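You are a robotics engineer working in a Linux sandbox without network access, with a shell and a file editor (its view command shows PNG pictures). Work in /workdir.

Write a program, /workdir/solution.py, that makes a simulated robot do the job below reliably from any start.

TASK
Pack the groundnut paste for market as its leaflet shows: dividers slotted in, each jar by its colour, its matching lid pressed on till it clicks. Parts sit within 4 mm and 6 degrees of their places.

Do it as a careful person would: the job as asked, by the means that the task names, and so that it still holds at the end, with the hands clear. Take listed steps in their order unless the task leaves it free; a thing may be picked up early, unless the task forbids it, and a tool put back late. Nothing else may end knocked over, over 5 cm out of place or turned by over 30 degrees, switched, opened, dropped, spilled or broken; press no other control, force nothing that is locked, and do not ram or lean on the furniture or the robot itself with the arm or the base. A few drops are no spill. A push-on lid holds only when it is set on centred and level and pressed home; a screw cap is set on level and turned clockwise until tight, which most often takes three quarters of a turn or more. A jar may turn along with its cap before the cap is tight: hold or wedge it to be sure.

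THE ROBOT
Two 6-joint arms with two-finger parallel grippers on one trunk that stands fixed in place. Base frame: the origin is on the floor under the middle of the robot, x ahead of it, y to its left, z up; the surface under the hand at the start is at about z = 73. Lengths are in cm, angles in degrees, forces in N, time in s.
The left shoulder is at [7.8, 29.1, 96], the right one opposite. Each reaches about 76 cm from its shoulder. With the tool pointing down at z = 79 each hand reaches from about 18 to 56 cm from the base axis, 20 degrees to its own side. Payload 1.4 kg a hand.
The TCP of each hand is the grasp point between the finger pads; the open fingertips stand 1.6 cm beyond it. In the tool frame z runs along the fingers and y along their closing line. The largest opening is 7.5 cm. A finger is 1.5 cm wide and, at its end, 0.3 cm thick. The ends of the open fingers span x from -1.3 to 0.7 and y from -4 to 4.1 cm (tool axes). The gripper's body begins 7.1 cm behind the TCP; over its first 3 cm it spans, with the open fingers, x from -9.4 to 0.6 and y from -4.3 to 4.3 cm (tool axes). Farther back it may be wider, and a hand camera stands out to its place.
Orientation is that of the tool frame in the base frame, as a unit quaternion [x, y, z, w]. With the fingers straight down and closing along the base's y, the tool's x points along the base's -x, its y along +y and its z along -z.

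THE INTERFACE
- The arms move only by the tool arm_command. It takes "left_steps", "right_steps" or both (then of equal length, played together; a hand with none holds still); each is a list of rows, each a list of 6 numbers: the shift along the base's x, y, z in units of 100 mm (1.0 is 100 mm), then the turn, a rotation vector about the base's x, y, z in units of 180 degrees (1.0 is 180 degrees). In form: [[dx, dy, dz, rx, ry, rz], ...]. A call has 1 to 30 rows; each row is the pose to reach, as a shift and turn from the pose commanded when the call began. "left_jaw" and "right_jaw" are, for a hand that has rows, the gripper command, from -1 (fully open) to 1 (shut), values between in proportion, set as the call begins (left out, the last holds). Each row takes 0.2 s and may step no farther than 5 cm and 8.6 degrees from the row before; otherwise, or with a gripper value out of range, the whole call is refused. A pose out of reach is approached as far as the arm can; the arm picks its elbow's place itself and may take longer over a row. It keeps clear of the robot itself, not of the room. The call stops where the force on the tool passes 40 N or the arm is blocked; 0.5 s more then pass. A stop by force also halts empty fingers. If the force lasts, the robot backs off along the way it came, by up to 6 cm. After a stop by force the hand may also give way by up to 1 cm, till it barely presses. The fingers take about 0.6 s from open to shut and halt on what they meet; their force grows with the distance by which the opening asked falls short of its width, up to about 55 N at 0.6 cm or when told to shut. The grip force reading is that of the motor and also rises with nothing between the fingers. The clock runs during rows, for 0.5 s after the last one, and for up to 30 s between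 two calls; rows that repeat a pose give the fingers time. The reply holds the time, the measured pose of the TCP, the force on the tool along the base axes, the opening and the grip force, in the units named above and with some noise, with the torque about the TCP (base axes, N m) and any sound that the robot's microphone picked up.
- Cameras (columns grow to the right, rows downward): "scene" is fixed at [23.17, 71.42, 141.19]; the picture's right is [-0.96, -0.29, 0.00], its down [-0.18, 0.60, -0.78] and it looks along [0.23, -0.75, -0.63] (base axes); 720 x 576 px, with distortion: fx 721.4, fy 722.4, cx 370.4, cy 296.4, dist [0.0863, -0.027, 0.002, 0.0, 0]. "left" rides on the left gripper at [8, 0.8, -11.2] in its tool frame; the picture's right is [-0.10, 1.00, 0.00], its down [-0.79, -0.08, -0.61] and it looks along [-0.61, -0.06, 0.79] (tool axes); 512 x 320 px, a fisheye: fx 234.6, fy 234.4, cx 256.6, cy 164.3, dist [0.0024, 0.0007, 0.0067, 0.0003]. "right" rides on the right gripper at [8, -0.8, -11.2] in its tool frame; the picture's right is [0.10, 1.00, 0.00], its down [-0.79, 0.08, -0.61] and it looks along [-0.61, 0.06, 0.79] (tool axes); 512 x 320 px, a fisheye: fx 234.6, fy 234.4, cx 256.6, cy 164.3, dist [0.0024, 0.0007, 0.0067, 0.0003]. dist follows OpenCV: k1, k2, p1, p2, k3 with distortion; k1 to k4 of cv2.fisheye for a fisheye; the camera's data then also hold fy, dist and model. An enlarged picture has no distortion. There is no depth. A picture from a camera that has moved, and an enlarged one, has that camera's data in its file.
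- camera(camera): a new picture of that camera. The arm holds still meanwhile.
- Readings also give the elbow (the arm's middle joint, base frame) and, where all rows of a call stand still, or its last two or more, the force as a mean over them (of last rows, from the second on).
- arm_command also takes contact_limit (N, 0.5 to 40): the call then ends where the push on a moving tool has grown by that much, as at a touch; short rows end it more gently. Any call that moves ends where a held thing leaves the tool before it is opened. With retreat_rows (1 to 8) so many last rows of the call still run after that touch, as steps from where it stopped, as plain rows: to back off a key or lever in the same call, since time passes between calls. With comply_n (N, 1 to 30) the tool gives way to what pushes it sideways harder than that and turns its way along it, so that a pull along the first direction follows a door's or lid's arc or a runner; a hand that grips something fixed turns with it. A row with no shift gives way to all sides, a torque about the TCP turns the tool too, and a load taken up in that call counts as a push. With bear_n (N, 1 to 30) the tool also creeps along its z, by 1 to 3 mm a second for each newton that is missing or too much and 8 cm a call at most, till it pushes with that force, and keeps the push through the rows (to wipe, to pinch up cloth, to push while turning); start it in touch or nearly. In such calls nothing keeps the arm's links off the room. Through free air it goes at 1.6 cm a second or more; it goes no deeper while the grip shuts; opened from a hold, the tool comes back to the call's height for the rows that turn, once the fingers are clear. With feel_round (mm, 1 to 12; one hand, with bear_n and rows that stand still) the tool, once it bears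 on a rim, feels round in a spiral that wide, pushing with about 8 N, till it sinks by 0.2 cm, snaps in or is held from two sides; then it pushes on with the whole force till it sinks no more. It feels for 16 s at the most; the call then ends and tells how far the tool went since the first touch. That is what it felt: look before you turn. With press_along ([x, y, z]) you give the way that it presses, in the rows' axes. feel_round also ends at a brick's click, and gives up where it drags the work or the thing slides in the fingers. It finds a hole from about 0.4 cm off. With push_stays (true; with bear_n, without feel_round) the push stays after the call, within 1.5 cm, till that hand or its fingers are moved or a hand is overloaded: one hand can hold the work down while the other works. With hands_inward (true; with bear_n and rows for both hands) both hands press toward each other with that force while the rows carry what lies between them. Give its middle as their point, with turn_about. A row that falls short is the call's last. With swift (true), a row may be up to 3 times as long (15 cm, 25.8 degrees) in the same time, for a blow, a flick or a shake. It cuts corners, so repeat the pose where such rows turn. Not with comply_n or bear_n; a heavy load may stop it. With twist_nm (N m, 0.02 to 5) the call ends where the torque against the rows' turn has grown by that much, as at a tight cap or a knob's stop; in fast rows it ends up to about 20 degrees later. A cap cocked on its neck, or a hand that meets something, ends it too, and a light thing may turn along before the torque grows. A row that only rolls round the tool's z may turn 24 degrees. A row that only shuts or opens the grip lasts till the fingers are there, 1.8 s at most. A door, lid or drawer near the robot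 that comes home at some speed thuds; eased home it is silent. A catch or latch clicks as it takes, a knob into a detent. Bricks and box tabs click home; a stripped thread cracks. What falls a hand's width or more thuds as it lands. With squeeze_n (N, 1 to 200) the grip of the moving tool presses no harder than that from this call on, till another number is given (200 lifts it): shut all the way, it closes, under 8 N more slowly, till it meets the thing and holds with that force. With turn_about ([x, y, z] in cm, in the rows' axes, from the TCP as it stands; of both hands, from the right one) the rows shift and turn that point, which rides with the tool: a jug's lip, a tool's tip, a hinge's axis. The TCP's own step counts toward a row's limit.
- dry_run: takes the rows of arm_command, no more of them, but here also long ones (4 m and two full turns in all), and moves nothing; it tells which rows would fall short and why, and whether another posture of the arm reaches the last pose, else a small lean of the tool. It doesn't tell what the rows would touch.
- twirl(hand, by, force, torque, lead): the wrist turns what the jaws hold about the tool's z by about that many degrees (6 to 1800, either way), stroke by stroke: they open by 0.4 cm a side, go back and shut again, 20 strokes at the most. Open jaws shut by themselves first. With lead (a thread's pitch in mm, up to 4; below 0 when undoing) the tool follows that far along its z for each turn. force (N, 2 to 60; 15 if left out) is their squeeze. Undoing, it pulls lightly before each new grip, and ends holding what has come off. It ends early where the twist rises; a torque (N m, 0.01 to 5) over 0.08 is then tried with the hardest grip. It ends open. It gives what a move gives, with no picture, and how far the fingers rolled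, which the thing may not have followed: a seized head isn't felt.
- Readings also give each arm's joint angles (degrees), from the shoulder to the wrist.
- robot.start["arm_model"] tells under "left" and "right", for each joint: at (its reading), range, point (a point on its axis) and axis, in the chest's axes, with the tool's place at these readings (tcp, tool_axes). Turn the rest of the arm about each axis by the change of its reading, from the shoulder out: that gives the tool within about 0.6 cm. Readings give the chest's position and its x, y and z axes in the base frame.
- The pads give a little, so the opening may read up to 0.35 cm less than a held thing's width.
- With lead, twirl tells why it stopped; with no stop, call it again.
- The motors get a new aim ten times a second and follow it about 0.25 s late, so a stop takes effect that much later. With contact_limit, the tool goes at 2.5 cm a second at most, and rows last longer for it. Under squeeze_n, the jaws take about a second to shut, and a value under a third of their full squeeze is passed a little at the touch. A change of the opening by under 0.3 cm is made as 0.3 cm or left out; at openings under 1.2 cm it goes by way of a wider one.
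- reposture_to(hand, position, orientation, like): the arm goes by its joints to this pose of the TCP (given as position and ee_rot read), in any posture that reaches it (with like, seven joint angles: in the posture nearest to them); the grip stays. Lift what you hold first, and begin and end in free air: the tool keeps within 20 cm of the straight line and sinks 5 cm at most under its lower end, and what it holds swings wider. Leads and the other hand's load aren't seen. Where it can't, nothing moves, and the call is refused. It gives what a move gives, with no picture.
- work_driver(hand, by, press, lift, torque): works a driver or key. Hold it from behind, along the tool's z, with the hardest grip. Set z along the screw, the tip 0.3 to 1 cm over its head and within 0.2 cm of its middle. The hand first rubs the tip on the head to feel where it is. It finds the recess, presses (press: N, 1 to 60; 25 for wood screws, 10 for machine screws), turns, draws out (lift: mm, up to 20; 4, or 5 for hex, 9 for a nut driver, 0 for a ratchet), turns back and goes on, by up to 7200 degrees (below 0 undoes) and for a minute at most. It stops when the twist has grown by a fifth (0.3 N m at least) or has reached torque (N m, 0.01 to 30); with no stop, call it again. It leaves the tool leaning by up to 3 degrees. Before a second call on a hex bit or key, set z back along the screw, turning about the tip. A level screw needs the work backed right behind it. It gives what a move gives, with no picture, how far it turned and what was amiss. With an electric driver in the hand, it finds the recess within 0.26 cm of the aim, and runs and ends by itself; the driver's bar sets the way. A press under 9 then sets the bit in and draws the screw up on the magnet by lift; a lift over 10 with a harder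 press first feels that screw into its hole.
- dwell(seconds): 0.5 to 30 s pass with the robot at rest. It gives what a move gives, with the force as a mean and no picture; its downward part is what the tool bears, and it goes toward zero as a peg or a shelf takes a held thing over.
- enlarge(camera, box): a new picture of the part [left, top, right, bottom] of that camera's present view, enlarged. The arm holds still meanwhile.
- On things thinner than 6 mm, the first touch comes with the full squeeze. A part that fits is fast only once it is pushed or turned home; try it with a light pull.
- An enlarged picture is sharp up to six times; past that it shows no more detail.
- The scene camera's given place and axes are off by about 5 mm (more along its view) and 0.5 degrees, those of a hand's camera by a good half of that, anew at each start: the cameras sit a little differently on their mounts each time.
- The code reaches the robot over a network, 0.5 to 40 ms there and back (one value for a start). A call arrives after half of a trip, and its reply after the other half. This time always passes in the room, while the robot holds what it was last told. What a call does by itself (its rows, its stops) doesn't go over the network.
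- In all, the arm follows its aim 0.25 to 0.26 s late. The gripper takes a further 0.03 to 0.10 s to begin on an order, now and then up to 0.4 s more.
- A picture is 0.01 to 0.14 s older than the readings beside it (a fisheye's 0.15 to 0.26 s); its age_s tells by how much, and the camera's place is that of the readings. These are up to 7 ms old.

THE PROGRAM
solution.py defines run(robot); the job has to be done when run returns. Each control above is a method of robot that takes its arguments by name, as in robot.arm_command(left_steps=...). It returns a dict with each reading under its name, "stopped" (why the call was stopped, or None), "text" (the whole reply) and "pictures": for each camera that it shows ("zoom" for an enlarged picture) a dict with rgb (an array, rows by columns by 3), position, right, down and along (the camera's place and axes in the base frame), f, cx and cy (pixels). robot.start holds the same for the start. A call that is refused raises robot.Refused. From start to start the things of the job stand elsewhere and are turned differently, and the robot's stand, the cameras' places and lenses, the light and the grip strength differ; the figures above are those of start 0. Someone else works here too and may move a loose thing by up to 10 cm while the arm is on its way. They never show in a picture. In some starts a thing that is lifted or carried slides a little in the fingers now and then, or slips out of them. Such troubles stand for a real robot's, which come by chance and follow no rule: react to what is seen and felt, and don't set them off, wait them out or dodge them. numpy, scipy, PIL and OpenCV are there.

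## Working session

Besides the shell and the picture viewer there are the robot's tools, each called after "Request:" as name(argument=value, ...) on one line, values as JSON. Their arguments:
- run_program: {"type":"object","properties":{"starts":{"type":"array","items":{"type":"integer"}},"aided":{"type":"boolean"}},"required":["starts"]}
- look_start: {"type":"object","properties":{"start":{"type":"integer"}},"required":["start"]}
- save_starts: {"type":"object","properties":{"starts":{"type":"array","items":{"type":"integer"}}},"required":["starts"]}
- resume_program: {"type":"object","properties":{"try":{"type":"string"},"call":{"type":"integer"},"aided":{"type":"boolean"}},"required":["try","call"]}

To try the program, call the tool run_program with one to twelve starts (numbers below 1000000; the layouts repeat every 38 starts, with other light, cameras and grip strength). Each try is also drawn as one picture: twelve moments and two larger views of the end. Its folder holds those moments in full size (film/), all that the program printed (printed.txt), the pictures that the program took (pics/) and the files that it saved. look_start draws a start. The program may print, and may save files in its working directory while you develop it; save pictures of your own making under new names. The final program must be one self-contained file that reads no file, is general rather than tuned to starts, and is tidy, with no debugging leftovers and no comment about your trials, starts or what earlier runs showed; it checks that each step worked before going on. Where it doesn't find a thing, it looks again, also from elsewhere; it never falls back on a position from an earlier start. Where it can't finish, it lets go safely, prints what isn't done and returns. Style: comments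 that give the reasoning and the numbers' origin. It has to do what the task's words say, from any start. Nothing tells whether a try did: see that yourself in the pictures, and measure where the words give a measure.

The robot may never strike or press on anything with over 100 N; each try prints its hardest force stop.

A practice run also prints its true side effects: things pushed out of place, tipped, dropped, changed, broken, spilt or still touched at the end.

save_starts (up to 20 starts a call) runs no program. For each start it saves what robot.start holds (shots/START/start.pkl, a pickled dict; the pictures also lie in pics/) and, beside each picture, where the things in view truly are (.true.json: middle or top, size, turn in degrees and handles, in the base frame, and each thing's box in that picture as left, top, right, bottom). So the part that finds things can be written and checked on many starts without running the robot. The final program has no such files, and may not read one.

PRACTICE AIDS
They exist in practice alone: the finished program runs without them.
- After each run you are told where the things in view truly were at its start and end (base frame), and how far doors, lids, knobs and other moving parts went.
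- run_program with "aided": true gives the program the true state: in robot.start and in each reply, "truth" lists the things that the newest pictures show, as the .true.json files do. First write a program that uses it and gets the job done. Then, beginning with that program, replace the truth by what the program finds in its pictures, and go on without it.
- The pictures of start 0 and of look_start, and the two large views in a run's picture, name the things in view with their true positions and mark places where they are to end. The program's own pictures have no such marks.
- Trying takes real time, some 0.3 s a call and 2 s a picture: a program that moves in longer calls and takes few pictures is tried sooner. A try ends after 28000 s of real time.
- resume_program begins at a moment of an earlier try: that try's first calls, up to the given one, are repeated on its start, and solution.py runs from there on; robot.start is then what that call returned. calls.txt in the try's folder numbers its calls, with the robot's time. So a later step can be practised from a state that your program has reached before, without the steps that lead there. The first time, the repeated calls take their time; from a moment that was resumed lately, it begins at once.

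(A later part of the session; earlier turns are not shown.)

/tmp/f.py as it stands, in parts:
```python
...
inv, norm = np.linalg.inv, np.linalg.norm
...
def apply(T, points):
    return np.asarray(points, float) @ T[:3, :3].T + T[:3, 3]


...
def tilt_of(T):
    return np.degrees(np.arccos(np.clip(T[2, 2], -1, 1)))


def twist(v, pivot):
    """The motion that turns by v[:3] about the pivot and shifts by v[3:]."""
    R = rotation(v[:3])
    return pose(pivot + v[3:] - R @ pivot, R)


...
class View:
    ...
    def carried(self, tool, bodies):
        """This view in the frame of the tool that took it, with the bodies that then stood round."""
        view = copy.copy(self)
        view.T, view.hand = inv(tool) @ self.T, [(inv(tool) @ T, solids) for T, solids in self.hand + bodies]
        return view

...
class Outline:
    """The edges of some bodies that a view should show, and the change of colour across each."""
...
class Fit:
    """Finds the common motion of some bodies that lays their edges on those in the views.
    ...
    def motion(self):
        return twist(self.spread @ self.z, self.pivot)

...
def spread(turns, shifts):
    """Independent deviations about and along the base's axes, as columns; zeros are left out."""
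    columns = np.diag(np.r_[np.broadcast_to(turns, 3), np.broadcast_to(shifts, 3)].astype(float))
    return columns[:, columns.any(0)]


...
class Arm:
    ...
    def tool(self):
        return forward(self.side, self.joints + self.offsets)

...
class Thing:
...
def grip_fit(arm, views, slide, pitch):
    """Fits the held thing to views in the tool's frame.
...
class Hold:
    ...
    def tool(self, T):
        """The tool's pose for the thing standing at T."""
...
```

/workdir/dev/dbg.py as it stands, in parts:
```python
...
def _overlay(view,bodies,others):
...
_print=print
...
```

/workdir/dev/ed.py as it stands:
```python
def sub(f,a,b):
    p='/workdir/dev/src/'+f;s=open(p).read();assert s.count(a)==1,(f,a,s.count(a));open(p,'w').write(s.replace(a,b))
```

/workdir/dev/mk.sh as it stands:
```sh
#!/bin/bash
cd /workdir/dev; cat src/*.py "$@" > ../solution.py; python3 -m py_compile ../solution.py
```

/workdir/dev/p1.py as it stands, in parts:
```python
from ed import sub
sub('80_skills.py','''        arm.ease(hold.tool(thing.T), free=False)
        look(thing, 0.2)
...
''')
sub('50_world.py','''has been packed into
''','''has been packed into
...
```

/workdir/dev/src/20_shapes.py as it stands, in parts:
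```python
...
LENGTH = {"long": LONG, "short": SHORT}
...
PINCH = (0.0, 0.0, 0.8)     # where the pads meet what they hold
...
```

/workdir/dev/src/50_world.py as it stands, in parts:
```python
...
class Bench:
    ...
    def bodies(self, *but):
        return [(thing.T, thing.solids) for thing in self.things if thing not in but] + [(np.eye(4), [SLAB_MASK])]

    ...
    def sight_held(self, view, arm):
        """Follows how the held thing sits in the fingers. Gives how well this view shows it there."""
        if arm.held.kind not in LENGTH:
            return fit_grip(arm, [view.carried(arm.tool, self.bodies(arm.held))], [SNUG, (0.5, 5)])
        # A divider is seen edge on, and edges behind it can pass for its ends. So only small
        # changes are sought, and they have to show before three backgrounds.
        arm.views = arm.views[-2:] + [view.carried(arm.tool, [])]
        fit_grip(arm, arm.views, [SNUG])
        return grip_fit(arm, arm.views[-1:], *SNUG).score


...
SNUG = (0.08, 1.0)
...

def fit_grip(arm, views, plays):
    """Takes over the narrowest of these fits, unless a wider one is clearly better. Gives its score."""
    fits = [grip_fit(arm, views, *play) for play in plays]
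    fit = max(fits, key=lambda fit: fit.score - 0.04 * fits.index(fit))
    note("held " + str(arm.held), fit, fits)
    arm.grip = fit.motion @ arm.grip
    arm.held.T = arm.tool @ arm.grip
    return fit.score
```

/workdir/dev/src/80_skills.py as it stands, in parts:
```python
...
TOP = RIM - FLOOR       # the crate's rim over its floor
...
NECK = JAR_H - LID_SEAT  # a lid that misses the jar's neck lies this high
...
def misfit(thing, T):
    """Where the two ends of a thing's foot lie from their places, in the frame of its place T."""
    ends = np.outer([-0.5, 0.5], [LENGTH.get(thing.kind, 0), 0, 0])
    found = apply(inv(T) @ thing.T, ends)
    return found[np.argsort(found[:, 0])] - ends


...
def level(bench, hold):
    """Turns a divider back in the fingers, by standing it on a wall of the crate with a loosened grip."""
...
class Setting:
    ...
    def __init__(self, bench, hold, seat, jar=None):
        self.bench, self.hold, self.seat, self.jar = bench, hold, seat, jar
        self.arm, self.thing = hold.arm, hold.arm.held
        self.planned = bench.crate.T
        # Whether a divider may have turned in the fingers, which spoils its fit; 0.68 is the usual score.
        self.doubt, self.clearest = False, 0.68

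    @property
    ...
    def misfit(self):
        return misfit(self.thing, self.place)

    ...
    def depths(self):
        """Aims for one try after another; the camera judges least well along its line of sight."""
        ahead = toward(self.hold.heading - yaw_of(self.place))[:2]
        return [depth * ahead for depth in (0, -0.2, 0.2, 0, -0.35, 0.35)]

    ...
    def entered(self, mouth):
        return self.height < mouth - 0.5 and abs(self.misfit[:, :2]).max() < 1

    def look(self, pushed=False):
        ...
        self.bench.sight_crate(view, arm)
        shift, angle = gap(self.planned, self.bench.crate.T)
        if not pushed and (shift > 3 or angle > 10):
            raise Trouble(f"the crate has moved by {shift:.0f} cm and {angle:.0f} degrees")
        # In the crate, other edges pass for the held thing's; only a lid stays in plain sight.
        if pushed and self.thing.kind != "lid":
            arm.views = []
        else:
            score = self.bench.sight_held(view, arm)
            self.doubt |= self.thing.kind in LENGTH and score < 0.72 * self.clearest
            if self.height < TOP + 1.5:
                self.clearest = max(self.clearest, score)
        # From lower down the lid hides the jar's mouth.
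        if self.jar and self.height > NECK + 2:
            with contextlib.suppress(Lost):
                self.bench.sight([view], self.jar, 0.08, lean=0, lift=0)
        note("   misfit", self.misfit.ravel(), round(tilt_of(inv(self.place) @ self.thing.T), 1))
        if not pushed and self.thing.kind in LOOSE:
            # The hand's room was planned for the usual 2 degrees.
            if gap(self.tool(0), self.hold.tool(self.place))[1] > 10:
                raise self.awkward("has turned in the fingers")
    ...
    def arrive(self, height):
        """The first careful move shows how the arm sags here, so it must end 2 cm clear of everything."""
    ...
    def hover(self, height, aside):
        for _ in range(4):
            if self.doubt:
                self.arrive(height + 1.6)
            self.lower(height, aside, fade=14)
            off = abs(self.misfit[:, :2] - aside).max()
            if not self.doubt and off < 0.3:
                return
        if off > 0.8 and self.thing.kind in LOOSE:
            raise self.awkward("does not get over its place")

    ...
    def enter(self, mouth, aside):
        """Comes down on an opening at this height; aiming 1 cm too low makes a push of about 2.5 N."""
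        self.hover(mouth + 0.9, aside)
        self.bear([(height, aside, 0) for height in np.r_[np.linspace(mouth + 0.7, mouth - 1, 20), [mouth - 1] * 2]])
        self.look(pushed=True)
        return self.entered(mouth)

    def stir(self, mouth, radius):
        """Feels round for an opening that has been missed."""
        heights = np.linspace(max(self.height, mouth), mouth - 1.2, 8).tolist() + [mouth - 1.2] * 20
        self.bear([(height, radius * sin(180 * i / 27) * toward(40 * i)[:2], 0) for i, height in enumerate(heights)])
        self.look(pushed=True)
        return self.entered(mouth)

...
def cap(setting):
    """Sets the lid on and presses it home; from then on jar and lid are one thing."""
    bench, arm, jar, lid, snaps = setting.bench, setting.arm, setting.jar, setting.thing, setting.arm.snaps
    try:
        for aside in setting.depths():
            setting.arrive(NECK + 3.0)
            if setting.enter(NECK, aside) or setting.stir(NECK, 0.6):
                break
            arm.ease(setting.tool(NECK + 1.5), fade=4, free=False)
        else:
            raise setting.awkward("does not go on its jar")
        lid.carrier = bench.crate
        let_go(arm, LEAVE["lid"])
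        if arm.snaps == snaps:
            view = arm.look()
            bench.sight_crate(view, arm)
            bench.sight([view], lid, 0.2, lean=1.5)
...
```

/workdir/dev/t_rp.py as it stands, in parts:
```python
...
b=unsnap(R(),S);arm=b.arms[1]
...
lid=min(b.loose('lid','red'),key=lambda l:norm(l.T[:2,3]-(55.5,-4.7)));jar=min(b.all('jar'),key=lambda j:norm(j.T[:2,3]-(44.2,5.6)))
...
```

```bash
cd /workdir/dev; cat > t_ed.py <<'E'
from ed import sub
sub('80_skills.py','''        for aside in setting.depths():
            setting.arrive(NECK + 3.0)
            if setting.enter(NECK, aside) or setting.stir(NECK, 0.6):
                break
            arm.ease''','''        # Feeling round on the rim would tip the lid in the fingers, so each miss is followed by a new try from above.
        for aside in setting.depths():
            setting.arrive(NECK + 3.0)
            if setting.enter(NECK, aside):
                break
            arm.ease''')
sub('80_skills.py','''        return self.height < mouth - 0.5 and abs(self.misfit[:, :2]).max() < 1
''','''        """A thing that has tipped over an edge is low too, but not level."""
        return self.height < mouth - 0.5 and abs(self.misfit[:, :2]).max() < 1 and tilt_of(self.thing.T) < 12
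''')
sub('80_skills.py','''            if not self.doubt and off < 0.3:
                return
''','''            if not self.doubt and off < 0.3 and abs(self.height - height) < 0.5:
                return
            # Having sunk onto something, the arm sags by more than it shows.
            self.arm.unsure += 2 * (self.height < height - 0.7)
''')
sub('50_world.py','''            return fit_grip(arm, [view.carried(arm.tool, self.bodies(arm.held))], [SNUG, (0.5, 5)])
''','''            views = [view.carried(arm.tool, self.bodies(arm.held))]
            score = fit_grip(arm, views, [SNUG, (0.5, 5)])
            # A poor fit is a poor background or a thing that has been knocked round, which only a clear fit can prove.
            return score if score > 0.45 else fit_grip(arm, views, [SNUG, (0.6, 15)], margin=0.2)
''')
sub('50_world.py','''def fit_grip(arm, views, plays):
    """Takes over the narrowest of these fits, unless a wider one is clearly better. Gives its score."""''','''def fit_grip(arm, views, plays, margin=0.04):
    """Takes over the narrowest of these fits, unless a wider one is better by the margin. Gives its score."""''')
sub('50_world.py','fit.score - 0.04 * fits.index(fit)','fit.score - margin * fits.index(fit)')
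E
python3 t_ed.py; python3 t_rp.py 2>&1 | tail -5| cut -c1-150; grep -n "stir" src/*.py | cut -c1-150
```

```text
649 [-0.13  0.25  0.98] 3.9 crate [40.78 12.26 72.95] q [42.7  69.32 31.11 65.15  3.07  2.4 ]
    [20] crate0 score 0.65 n 277 z 1.1 [-0.   -0.31 -0.09 -0.09 -0.07 -0.09]
    [21] held red lid score 0.36 n 21 z 1.5 [ 0.   -3.55  0.    0.34  0.02  0.53]
    [22] held red lid score 0.37 n 20 z 0.2 [ 0.   -0.07  0.   -0.    0.    0.01]
653 [-0.51  0.47  0.09] 4.8 crate [40.67 12.08 72.94] q [42.83 59.27 51.84 49.46  2.86  2.19]
src/80_skills.py:326:    def stir(self, mouth, radius):
src/80_skills.py:381:            if not (at_notch and any(setting.stir(NOTCH, radius) for radius in (0.3, 0.5))):
```

```bash
cd /workdir/dev; cat >> t_rp.py <<'E'
views=[v.carried(arm.tool,b.bodies(lid))];G=arm.grip
for p in (-30,-15,0,15,30):
    arm.grip=twist(np.r_[0,p,0,0,0,0],np.array(PINCH))@G
    for play in ((.5,5),(.6,15)):
        f=grip_fit(arm,views,*play);T=arm.tool@f.motion@arm.grip
        _print('start',p,play,round(f.score,2),f.count,f.spread@f.z,round(tilt_of(T),1),misfit(Thing('lid',T,'red'),P)[0])
E
python3 t_rp.py 2>&1 | tail -10| cut -c1-150
```

```text
start -30 (0.5, 5) 0.19 5 [0.   1.46 0.   0.54 0.02 0.26] 33.3 [-0.87  0.86  0.07]
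start -30 (0.6, 15) 0.39 17 [ 0.   11.08  0.    0.46  0.03  0.36] 23.7 [-0.75  0.7  -0.19]
start -15 (0.5, 5) 0.36 16 [0.   0.93 0.   0.42 0.01 0.37] 18.9 [-0.65  0.62 -0.26]
start -15 (0.6, 15) 0.35 17 [ 0.   10.38  0.    0.12  0.03  0.16] 9.4 [-0.59  0.53 -0.08]
start 0 (0.5, 5) 0.39 22 [ 0.   -3.12  0.    0.07  0.01  0.13] 7.9 [-0.58  0.53 -0.04]
start 0 (0.6, 15) 0.36 23 [ 0.   -3.48  0.    0.04  0.02  0.16] 8.3 [-0.61  0.56 -0.07]
start 15 (0.5, 5) 0.32 25 [ 0.    0.64  0.   -0.54 -0.01 -0.45] 10.9 [-0.38  0.34  0.68]
start 15 (0.6, 15) 0.27 19 [  0.   -17.95   0.     0.11  -0.01   0.07] 7.7 [-0.52  0.49  0.01]
start 30 (0.5, 5) 0.16 12 [ 0.   -4.26  0.   -0.59  0.03 -0.05] 21.0 [-0.28  0.16  0.39]
start 30 (0.6, 15) 0.34 21 [  0.   -11.47   0.    -0.56   0.01  -0.6 ] 13.8 [-0.31  0.23  0.85]
```

```bash
cd /workdir/dev; cat >> t_rp.py <<'E'
I=[]
for p,s in ((0,0),(-15,0),(-15,1),(-15,2)):
    arm.grip=twist(np.r_[0,p,0,0,0,0],np.array(PINCH))@G
    f=grip_fit(arm,views,.5,5) if not s else Fit(views,[(arm.grip,lid.solids)],[],np.array(PINCH),spread(6,.7),s)
    _print(round(f.score,2),f.count,f.spread@f.z,round(tilt_of(arm.tool@f.motion@arm.grip),1))
    I.append(cv2.resize(_overlay(views[0],[(f.motion@arm.grip,lid.solids)],[])[220:380,170:340],None,fx=2,fy=2))
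cv2.imwrite('/workdir/dev/v.png',np.hstack(I))
E
python3 t_rp.py 2>&1 | tail -4| cut -c1-150
```

```text
0.39 22 [ 0.   -3.12  0.    0.07  0.01  0.13] 7.9
0.36 16 [0.   0.93 0.   0.42 0.01 0.37] 18.9
0.34 22 [ 4.06  1.05  0.18  0.82 -0.15 -0.12] 19.1
0.38 15 [-3.34  1.28 -0.14  0.37 -0.04  0.41] 18.8
```

View /workdir/dev/v.png

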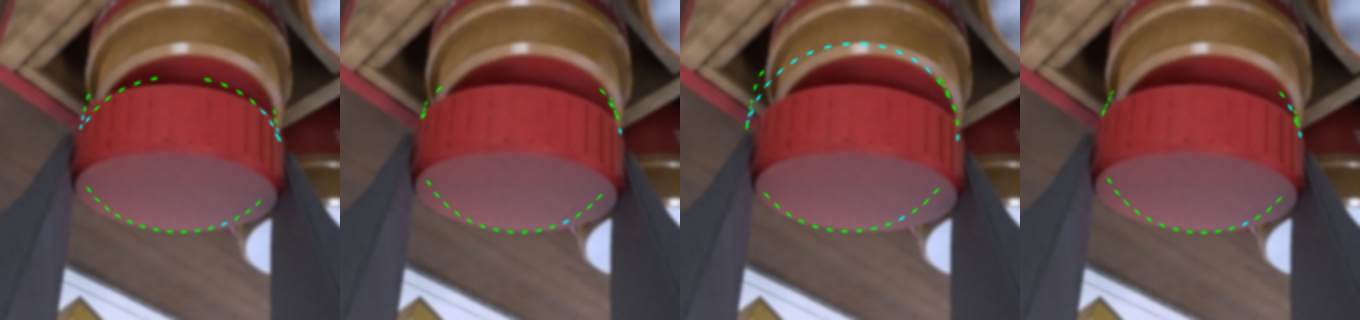

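```bash
cd /workdir/dev; sed -n '/^class Drum/,/^class Placed/p' src/10_geom.py
```

```text
class Drum:
    """An upright cylinder round the z axis."""

    def __init__(self, radius, zs, stuff, top=None, bevel=(0.0, 0.0)):
        self.radius, self.zs, self.stuff, self.top, self.bevel = radius, zs, stuff, top or stuff, bevel
        self.corners = np.array(list(itertools.product((-radius, radius), (-radius, radius), zs)))

    def edges(self, eye):
        around = np.array([toward(a) for a in np.arange(0, 360, 9)])
        rows = [(self.radius * n + z * UP, np.cross(UP, n), n, sign * UP, np.full(3, bevel))
                for z, sign, bevel in zip(self.zs, (-1, 1), self.bevel) for n in around]
        if norm(eye[:2]) > self.radius:
            half = np.degrees(np.arccos(self.radius / norm(eye[:2])))
            count = round((self.zs[1] - self.zs[0]) / EDGE_STEP)
            for n in (toward(bearing(eye) + half), toward(bearing(eye) - half)):
                for i in range(count):
                    z = self.zs[0] + (self.zs[1] - self.zs[0]) * (i + 0.5) / count
                    rows.append((self.radius * n + z * UP, UP, n, n, np.zeros(3)))
        return np.array(rows).transpose(1, 0, 2)

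    def hit(self, eye, rays):
        a = np.maximum((rays[:, :2] ** 2).sum(1), 1e-12)
        b = rays[:, :2] @ eye[:2]
        square = b * b - a * (eye[:2] @ eye[:2] - self.radius ** 2)
        root = np.sqrt(np.maximum(square, 0))
        climb = np.where(abs(rays[:, 2]) < 1e-9, 1e-9, rays[:, 2])
        caps = (np.array(self.zs)[:, None] - eye[2]) / climb
        side, cap = (-b - root) / a, caps.min(0)
        enter, leave = np.maximum(side, cap), np.minimum((-b + root) / a, caps.max(0))
        normal = np.where((cap > side)[:, None], -np.sign(climb)[:, None] * UP,
                          unit((eye + rays * side[:, None]) * [1, 1, 0]))
        return np.where((square > 0) & (enter < leave) & (enter > 0), enter, np.inf), normal

    def distance(self, points):
        return np.maximum(norm(points[:, :2], axis=1) - self.radius,
                          np.maximum(self.zs[0] - points[:, 2], points[:, 2] - self.zs[1]))


class Placed:
```

```bash
cd /workdir/dev; cat >> t_rp.py <<'E'
arm.grip=G
for bodies in (b.bodies(lid),[]):
    vv=v.carried(arm.tool,bodies);o=Outline(vv,[(G,lid.solids)],[]);X=apply(inv(G),o.points);e=apply(inv(G),vv.T[:3,3])
    near=X[:,:2]@e[:2]>0
    _print('eye',e,'near top',(near&(X[:,2]>1.4)).sum(),'far top',(~near&(X[:,2]>1.4)).sum(),'bottom',(X[:,2]<.2).sum())
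E
python3 t_rp.py 2>&1 | tail -2| cut -c1-150; python3 - <<'E'
import cv2,numpy as np,glob,re
D='/workdir/runs/067_start348/'
N=[int(re.search(r'\[(\d+)\]',l)[1]) for l in open(D+'log.txt') if 'held' in l and 'lid' in l]
cv2.imwrite('/workdir/dev/v.png',np.hstack([cv2.resize(cv2.imread(D+f'f{n:04d}.jpg')[220:380,170:340],None,fx=2,fy=2) for n in (N[0],N[3],N[4],N[-1])]))
E
```

```text
eye [-10.21  -0.83  12.07] near top 15 far top 15 bottom 3
eye [-10.21  -0.83  12.07] near top 15 far top 15 bottom 16
```

View /workdir/dev/v.png

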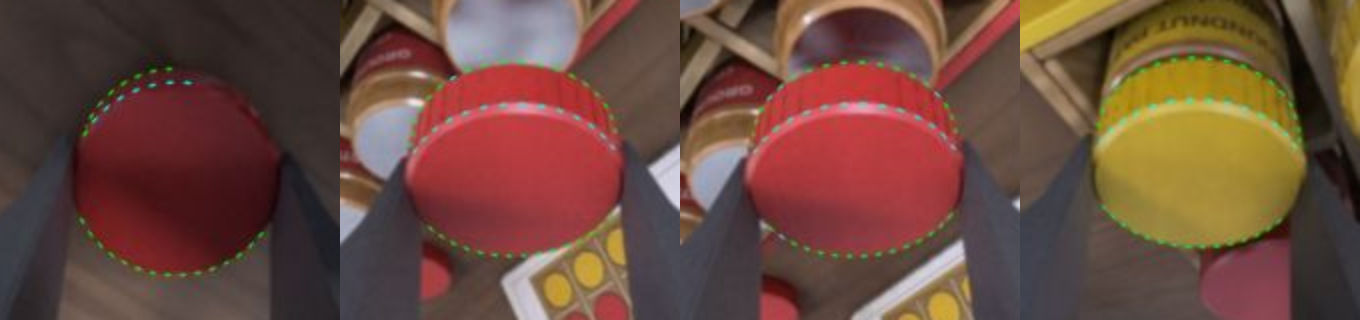

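```bash
cd /workdir/dev; cat >> t_rp.py <<'E'
views=[v.carried(arm.tool,[])];I=[]
for p in (0,-15,-30):
  for play in ((.6,8),(.6,15),(1,15)):
    arm.grip=twist(np.r_[0,p,0,0,0,0],np.array(PINCH))@G
    f=grip_fit(arm,views,*play);T=arm.tool@f.motion@arm.grip
    _print('start',p,play,round(f.score,2),f.count,f.spread@f.z,round(tilt_of(T),1),misfit(Thing('lid',T,'red'),P)[0])
E
python3 t_rp.py 2>&1 | tail -9| cut -c1-150
```

```text
start 0 (0.6, 8) 0.31 20 [ 0.   -3.27  0.    0.    0.03 -0.18] 8.0 [-0.58  0.5   0.28]
start 0 (0.6, 15) 0.35 24 [ 0.   -4.15  0.    0.03  0.04 -0.27] 8.9 [-0.57  0.48  0.36]
start 0 (1, 15) 0.33 21 [ 0.   -3.64  0.    0.    0.04 -0.2 ] 8.4 [-0.59  0.5   0.3 ]
start -15 (0.6, 8) 0.43 18 [  0.   -18.84   0.     0.67   0.06  -0.26] 38.6 [-0.83  0.74  0.65]
start -15 (0.6, 15) 0.28 21 [ 0.   10.37  0.    0.08  0.02  0.06] 9.4 [-0.6   0.54  0.03]
start -15 (1, 15) 0.29 21 [ 0.    8.85  0.    0.13  0.03 -0.09] 10.9 [-0.58  0.51  0.18]
start -30 (0.6, 8) 0.43 24 [ 0.   -7.11  0.    0.78  0.09 -0.31] 41.9 [-0.83  0.71  0.75]
start -30 (0.6, 15) 0.3 21 [ 0.   15.55  0.    0.36  0.03 -0.19] 19.2 [-0.61  0.54  0.3 ]
start -30 (1, 15) 0.34 25 [ 0.    5.49  0.    0.72  0.03 -0.56] 29.3 [-0.54  0.46  0.72]
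```

```bash
cd /workdir/dev; cp src_bak14/50_world.py src/50_world.py; cat > t_ed.py <<'E'
from ed import sub
sub('80_skills.py','''            if setting.enter(NECK, aside):
                break
''','''            # One that has tipped fits poorly wherever it is sought, and would fall between the jars.
            if (setting.enter(NECK, aside) and setting.score > 0.4) or arm.snaps > snaps:
                break
''')
sub('80_skills.py','''        self.doubt, self.clearest = False, 0.68
''','''        self.doubt, self.clearest, self.score = False, 0.68, 0.68
''')
sub('80_skills.py','''            score = self.bench.sight_held(view, arm)
            self.doubt |= self.thing.kind in LENGTH and score < 0.72 * self.clearest
            if self.height < TOP + 1.5:
                self.clearest = max(self.clearest, score)
''','''            self.score = self.bench.sight_held(view, arm)
            self.doubt |= self.thing.kind in LENGTH and self.score < 0.72 * self.clearest
            if self.height < TOP + 1.5:
                self.clearest = max(self.clearest, self.score)
''')
E
python3 t_ed.py; diff -r src_bak14 src | grep '^[<>]' | cut -c1-140; python3 fin.py
```

```text
<         self.doubt, self.clearest = False, 0.68
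>         self.doubt, self.clearest, self.score = False, 0.68, 0.68
<         return self.height < mouth - 0.5 and abs(self.misfit[:, :2]).max() < 1
>         """A thing that has tipped over an edge is low too, but not level."""
>         return self.height < mouth - 0.5 and abs(self.misfit[:, :2]).max() < 1 and tilt_of(self.thing.T) < 12
<             score = self.bench.sight_held(view, arm)
<             self.doubt |= self.thing.kind in LENGTH and score < 0.72 * self.clearest
>             self.score = self.bench.sight_held(view, arm)
>             self.doubt |= self.thing.kind in LENGTH and self.score < 0.72 * self.clearest
<                 self.clearest = max(self.clearest, score)
>                 self.clearest = max(self.clearest, self.score)
<             if not self.doubt and off < 0.3:
>             if not self.doubt and off < 0.3 and abs(self.height - height) < 0.5:
>             # Having sunk onto something, the arm sags by more than it shows.
>             self.arm.unsure += 2 * (self.height < height - 0.7)
>         # Feeling round on the rim would tip the lid in the fingers, so each miss is followed by a new try from above.
<             if setting.enter(NECK, aside) or setting.stir(NECK, 0.6):
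>             # One that has tipped fits poorly wherever it is sought, and would fall between the jars.
>             if (setting.enter(NECK, aside) and setting.score > 0.4) or arm.snaps > snaps:
unused in edges {'eye'}
2836 lines; long: []
```

```bash
cd /workdir/dev; rm -rf src_bak15; cp -r src src_bak15; ./mk.sh dbg.py
```

```text
(no output)
```

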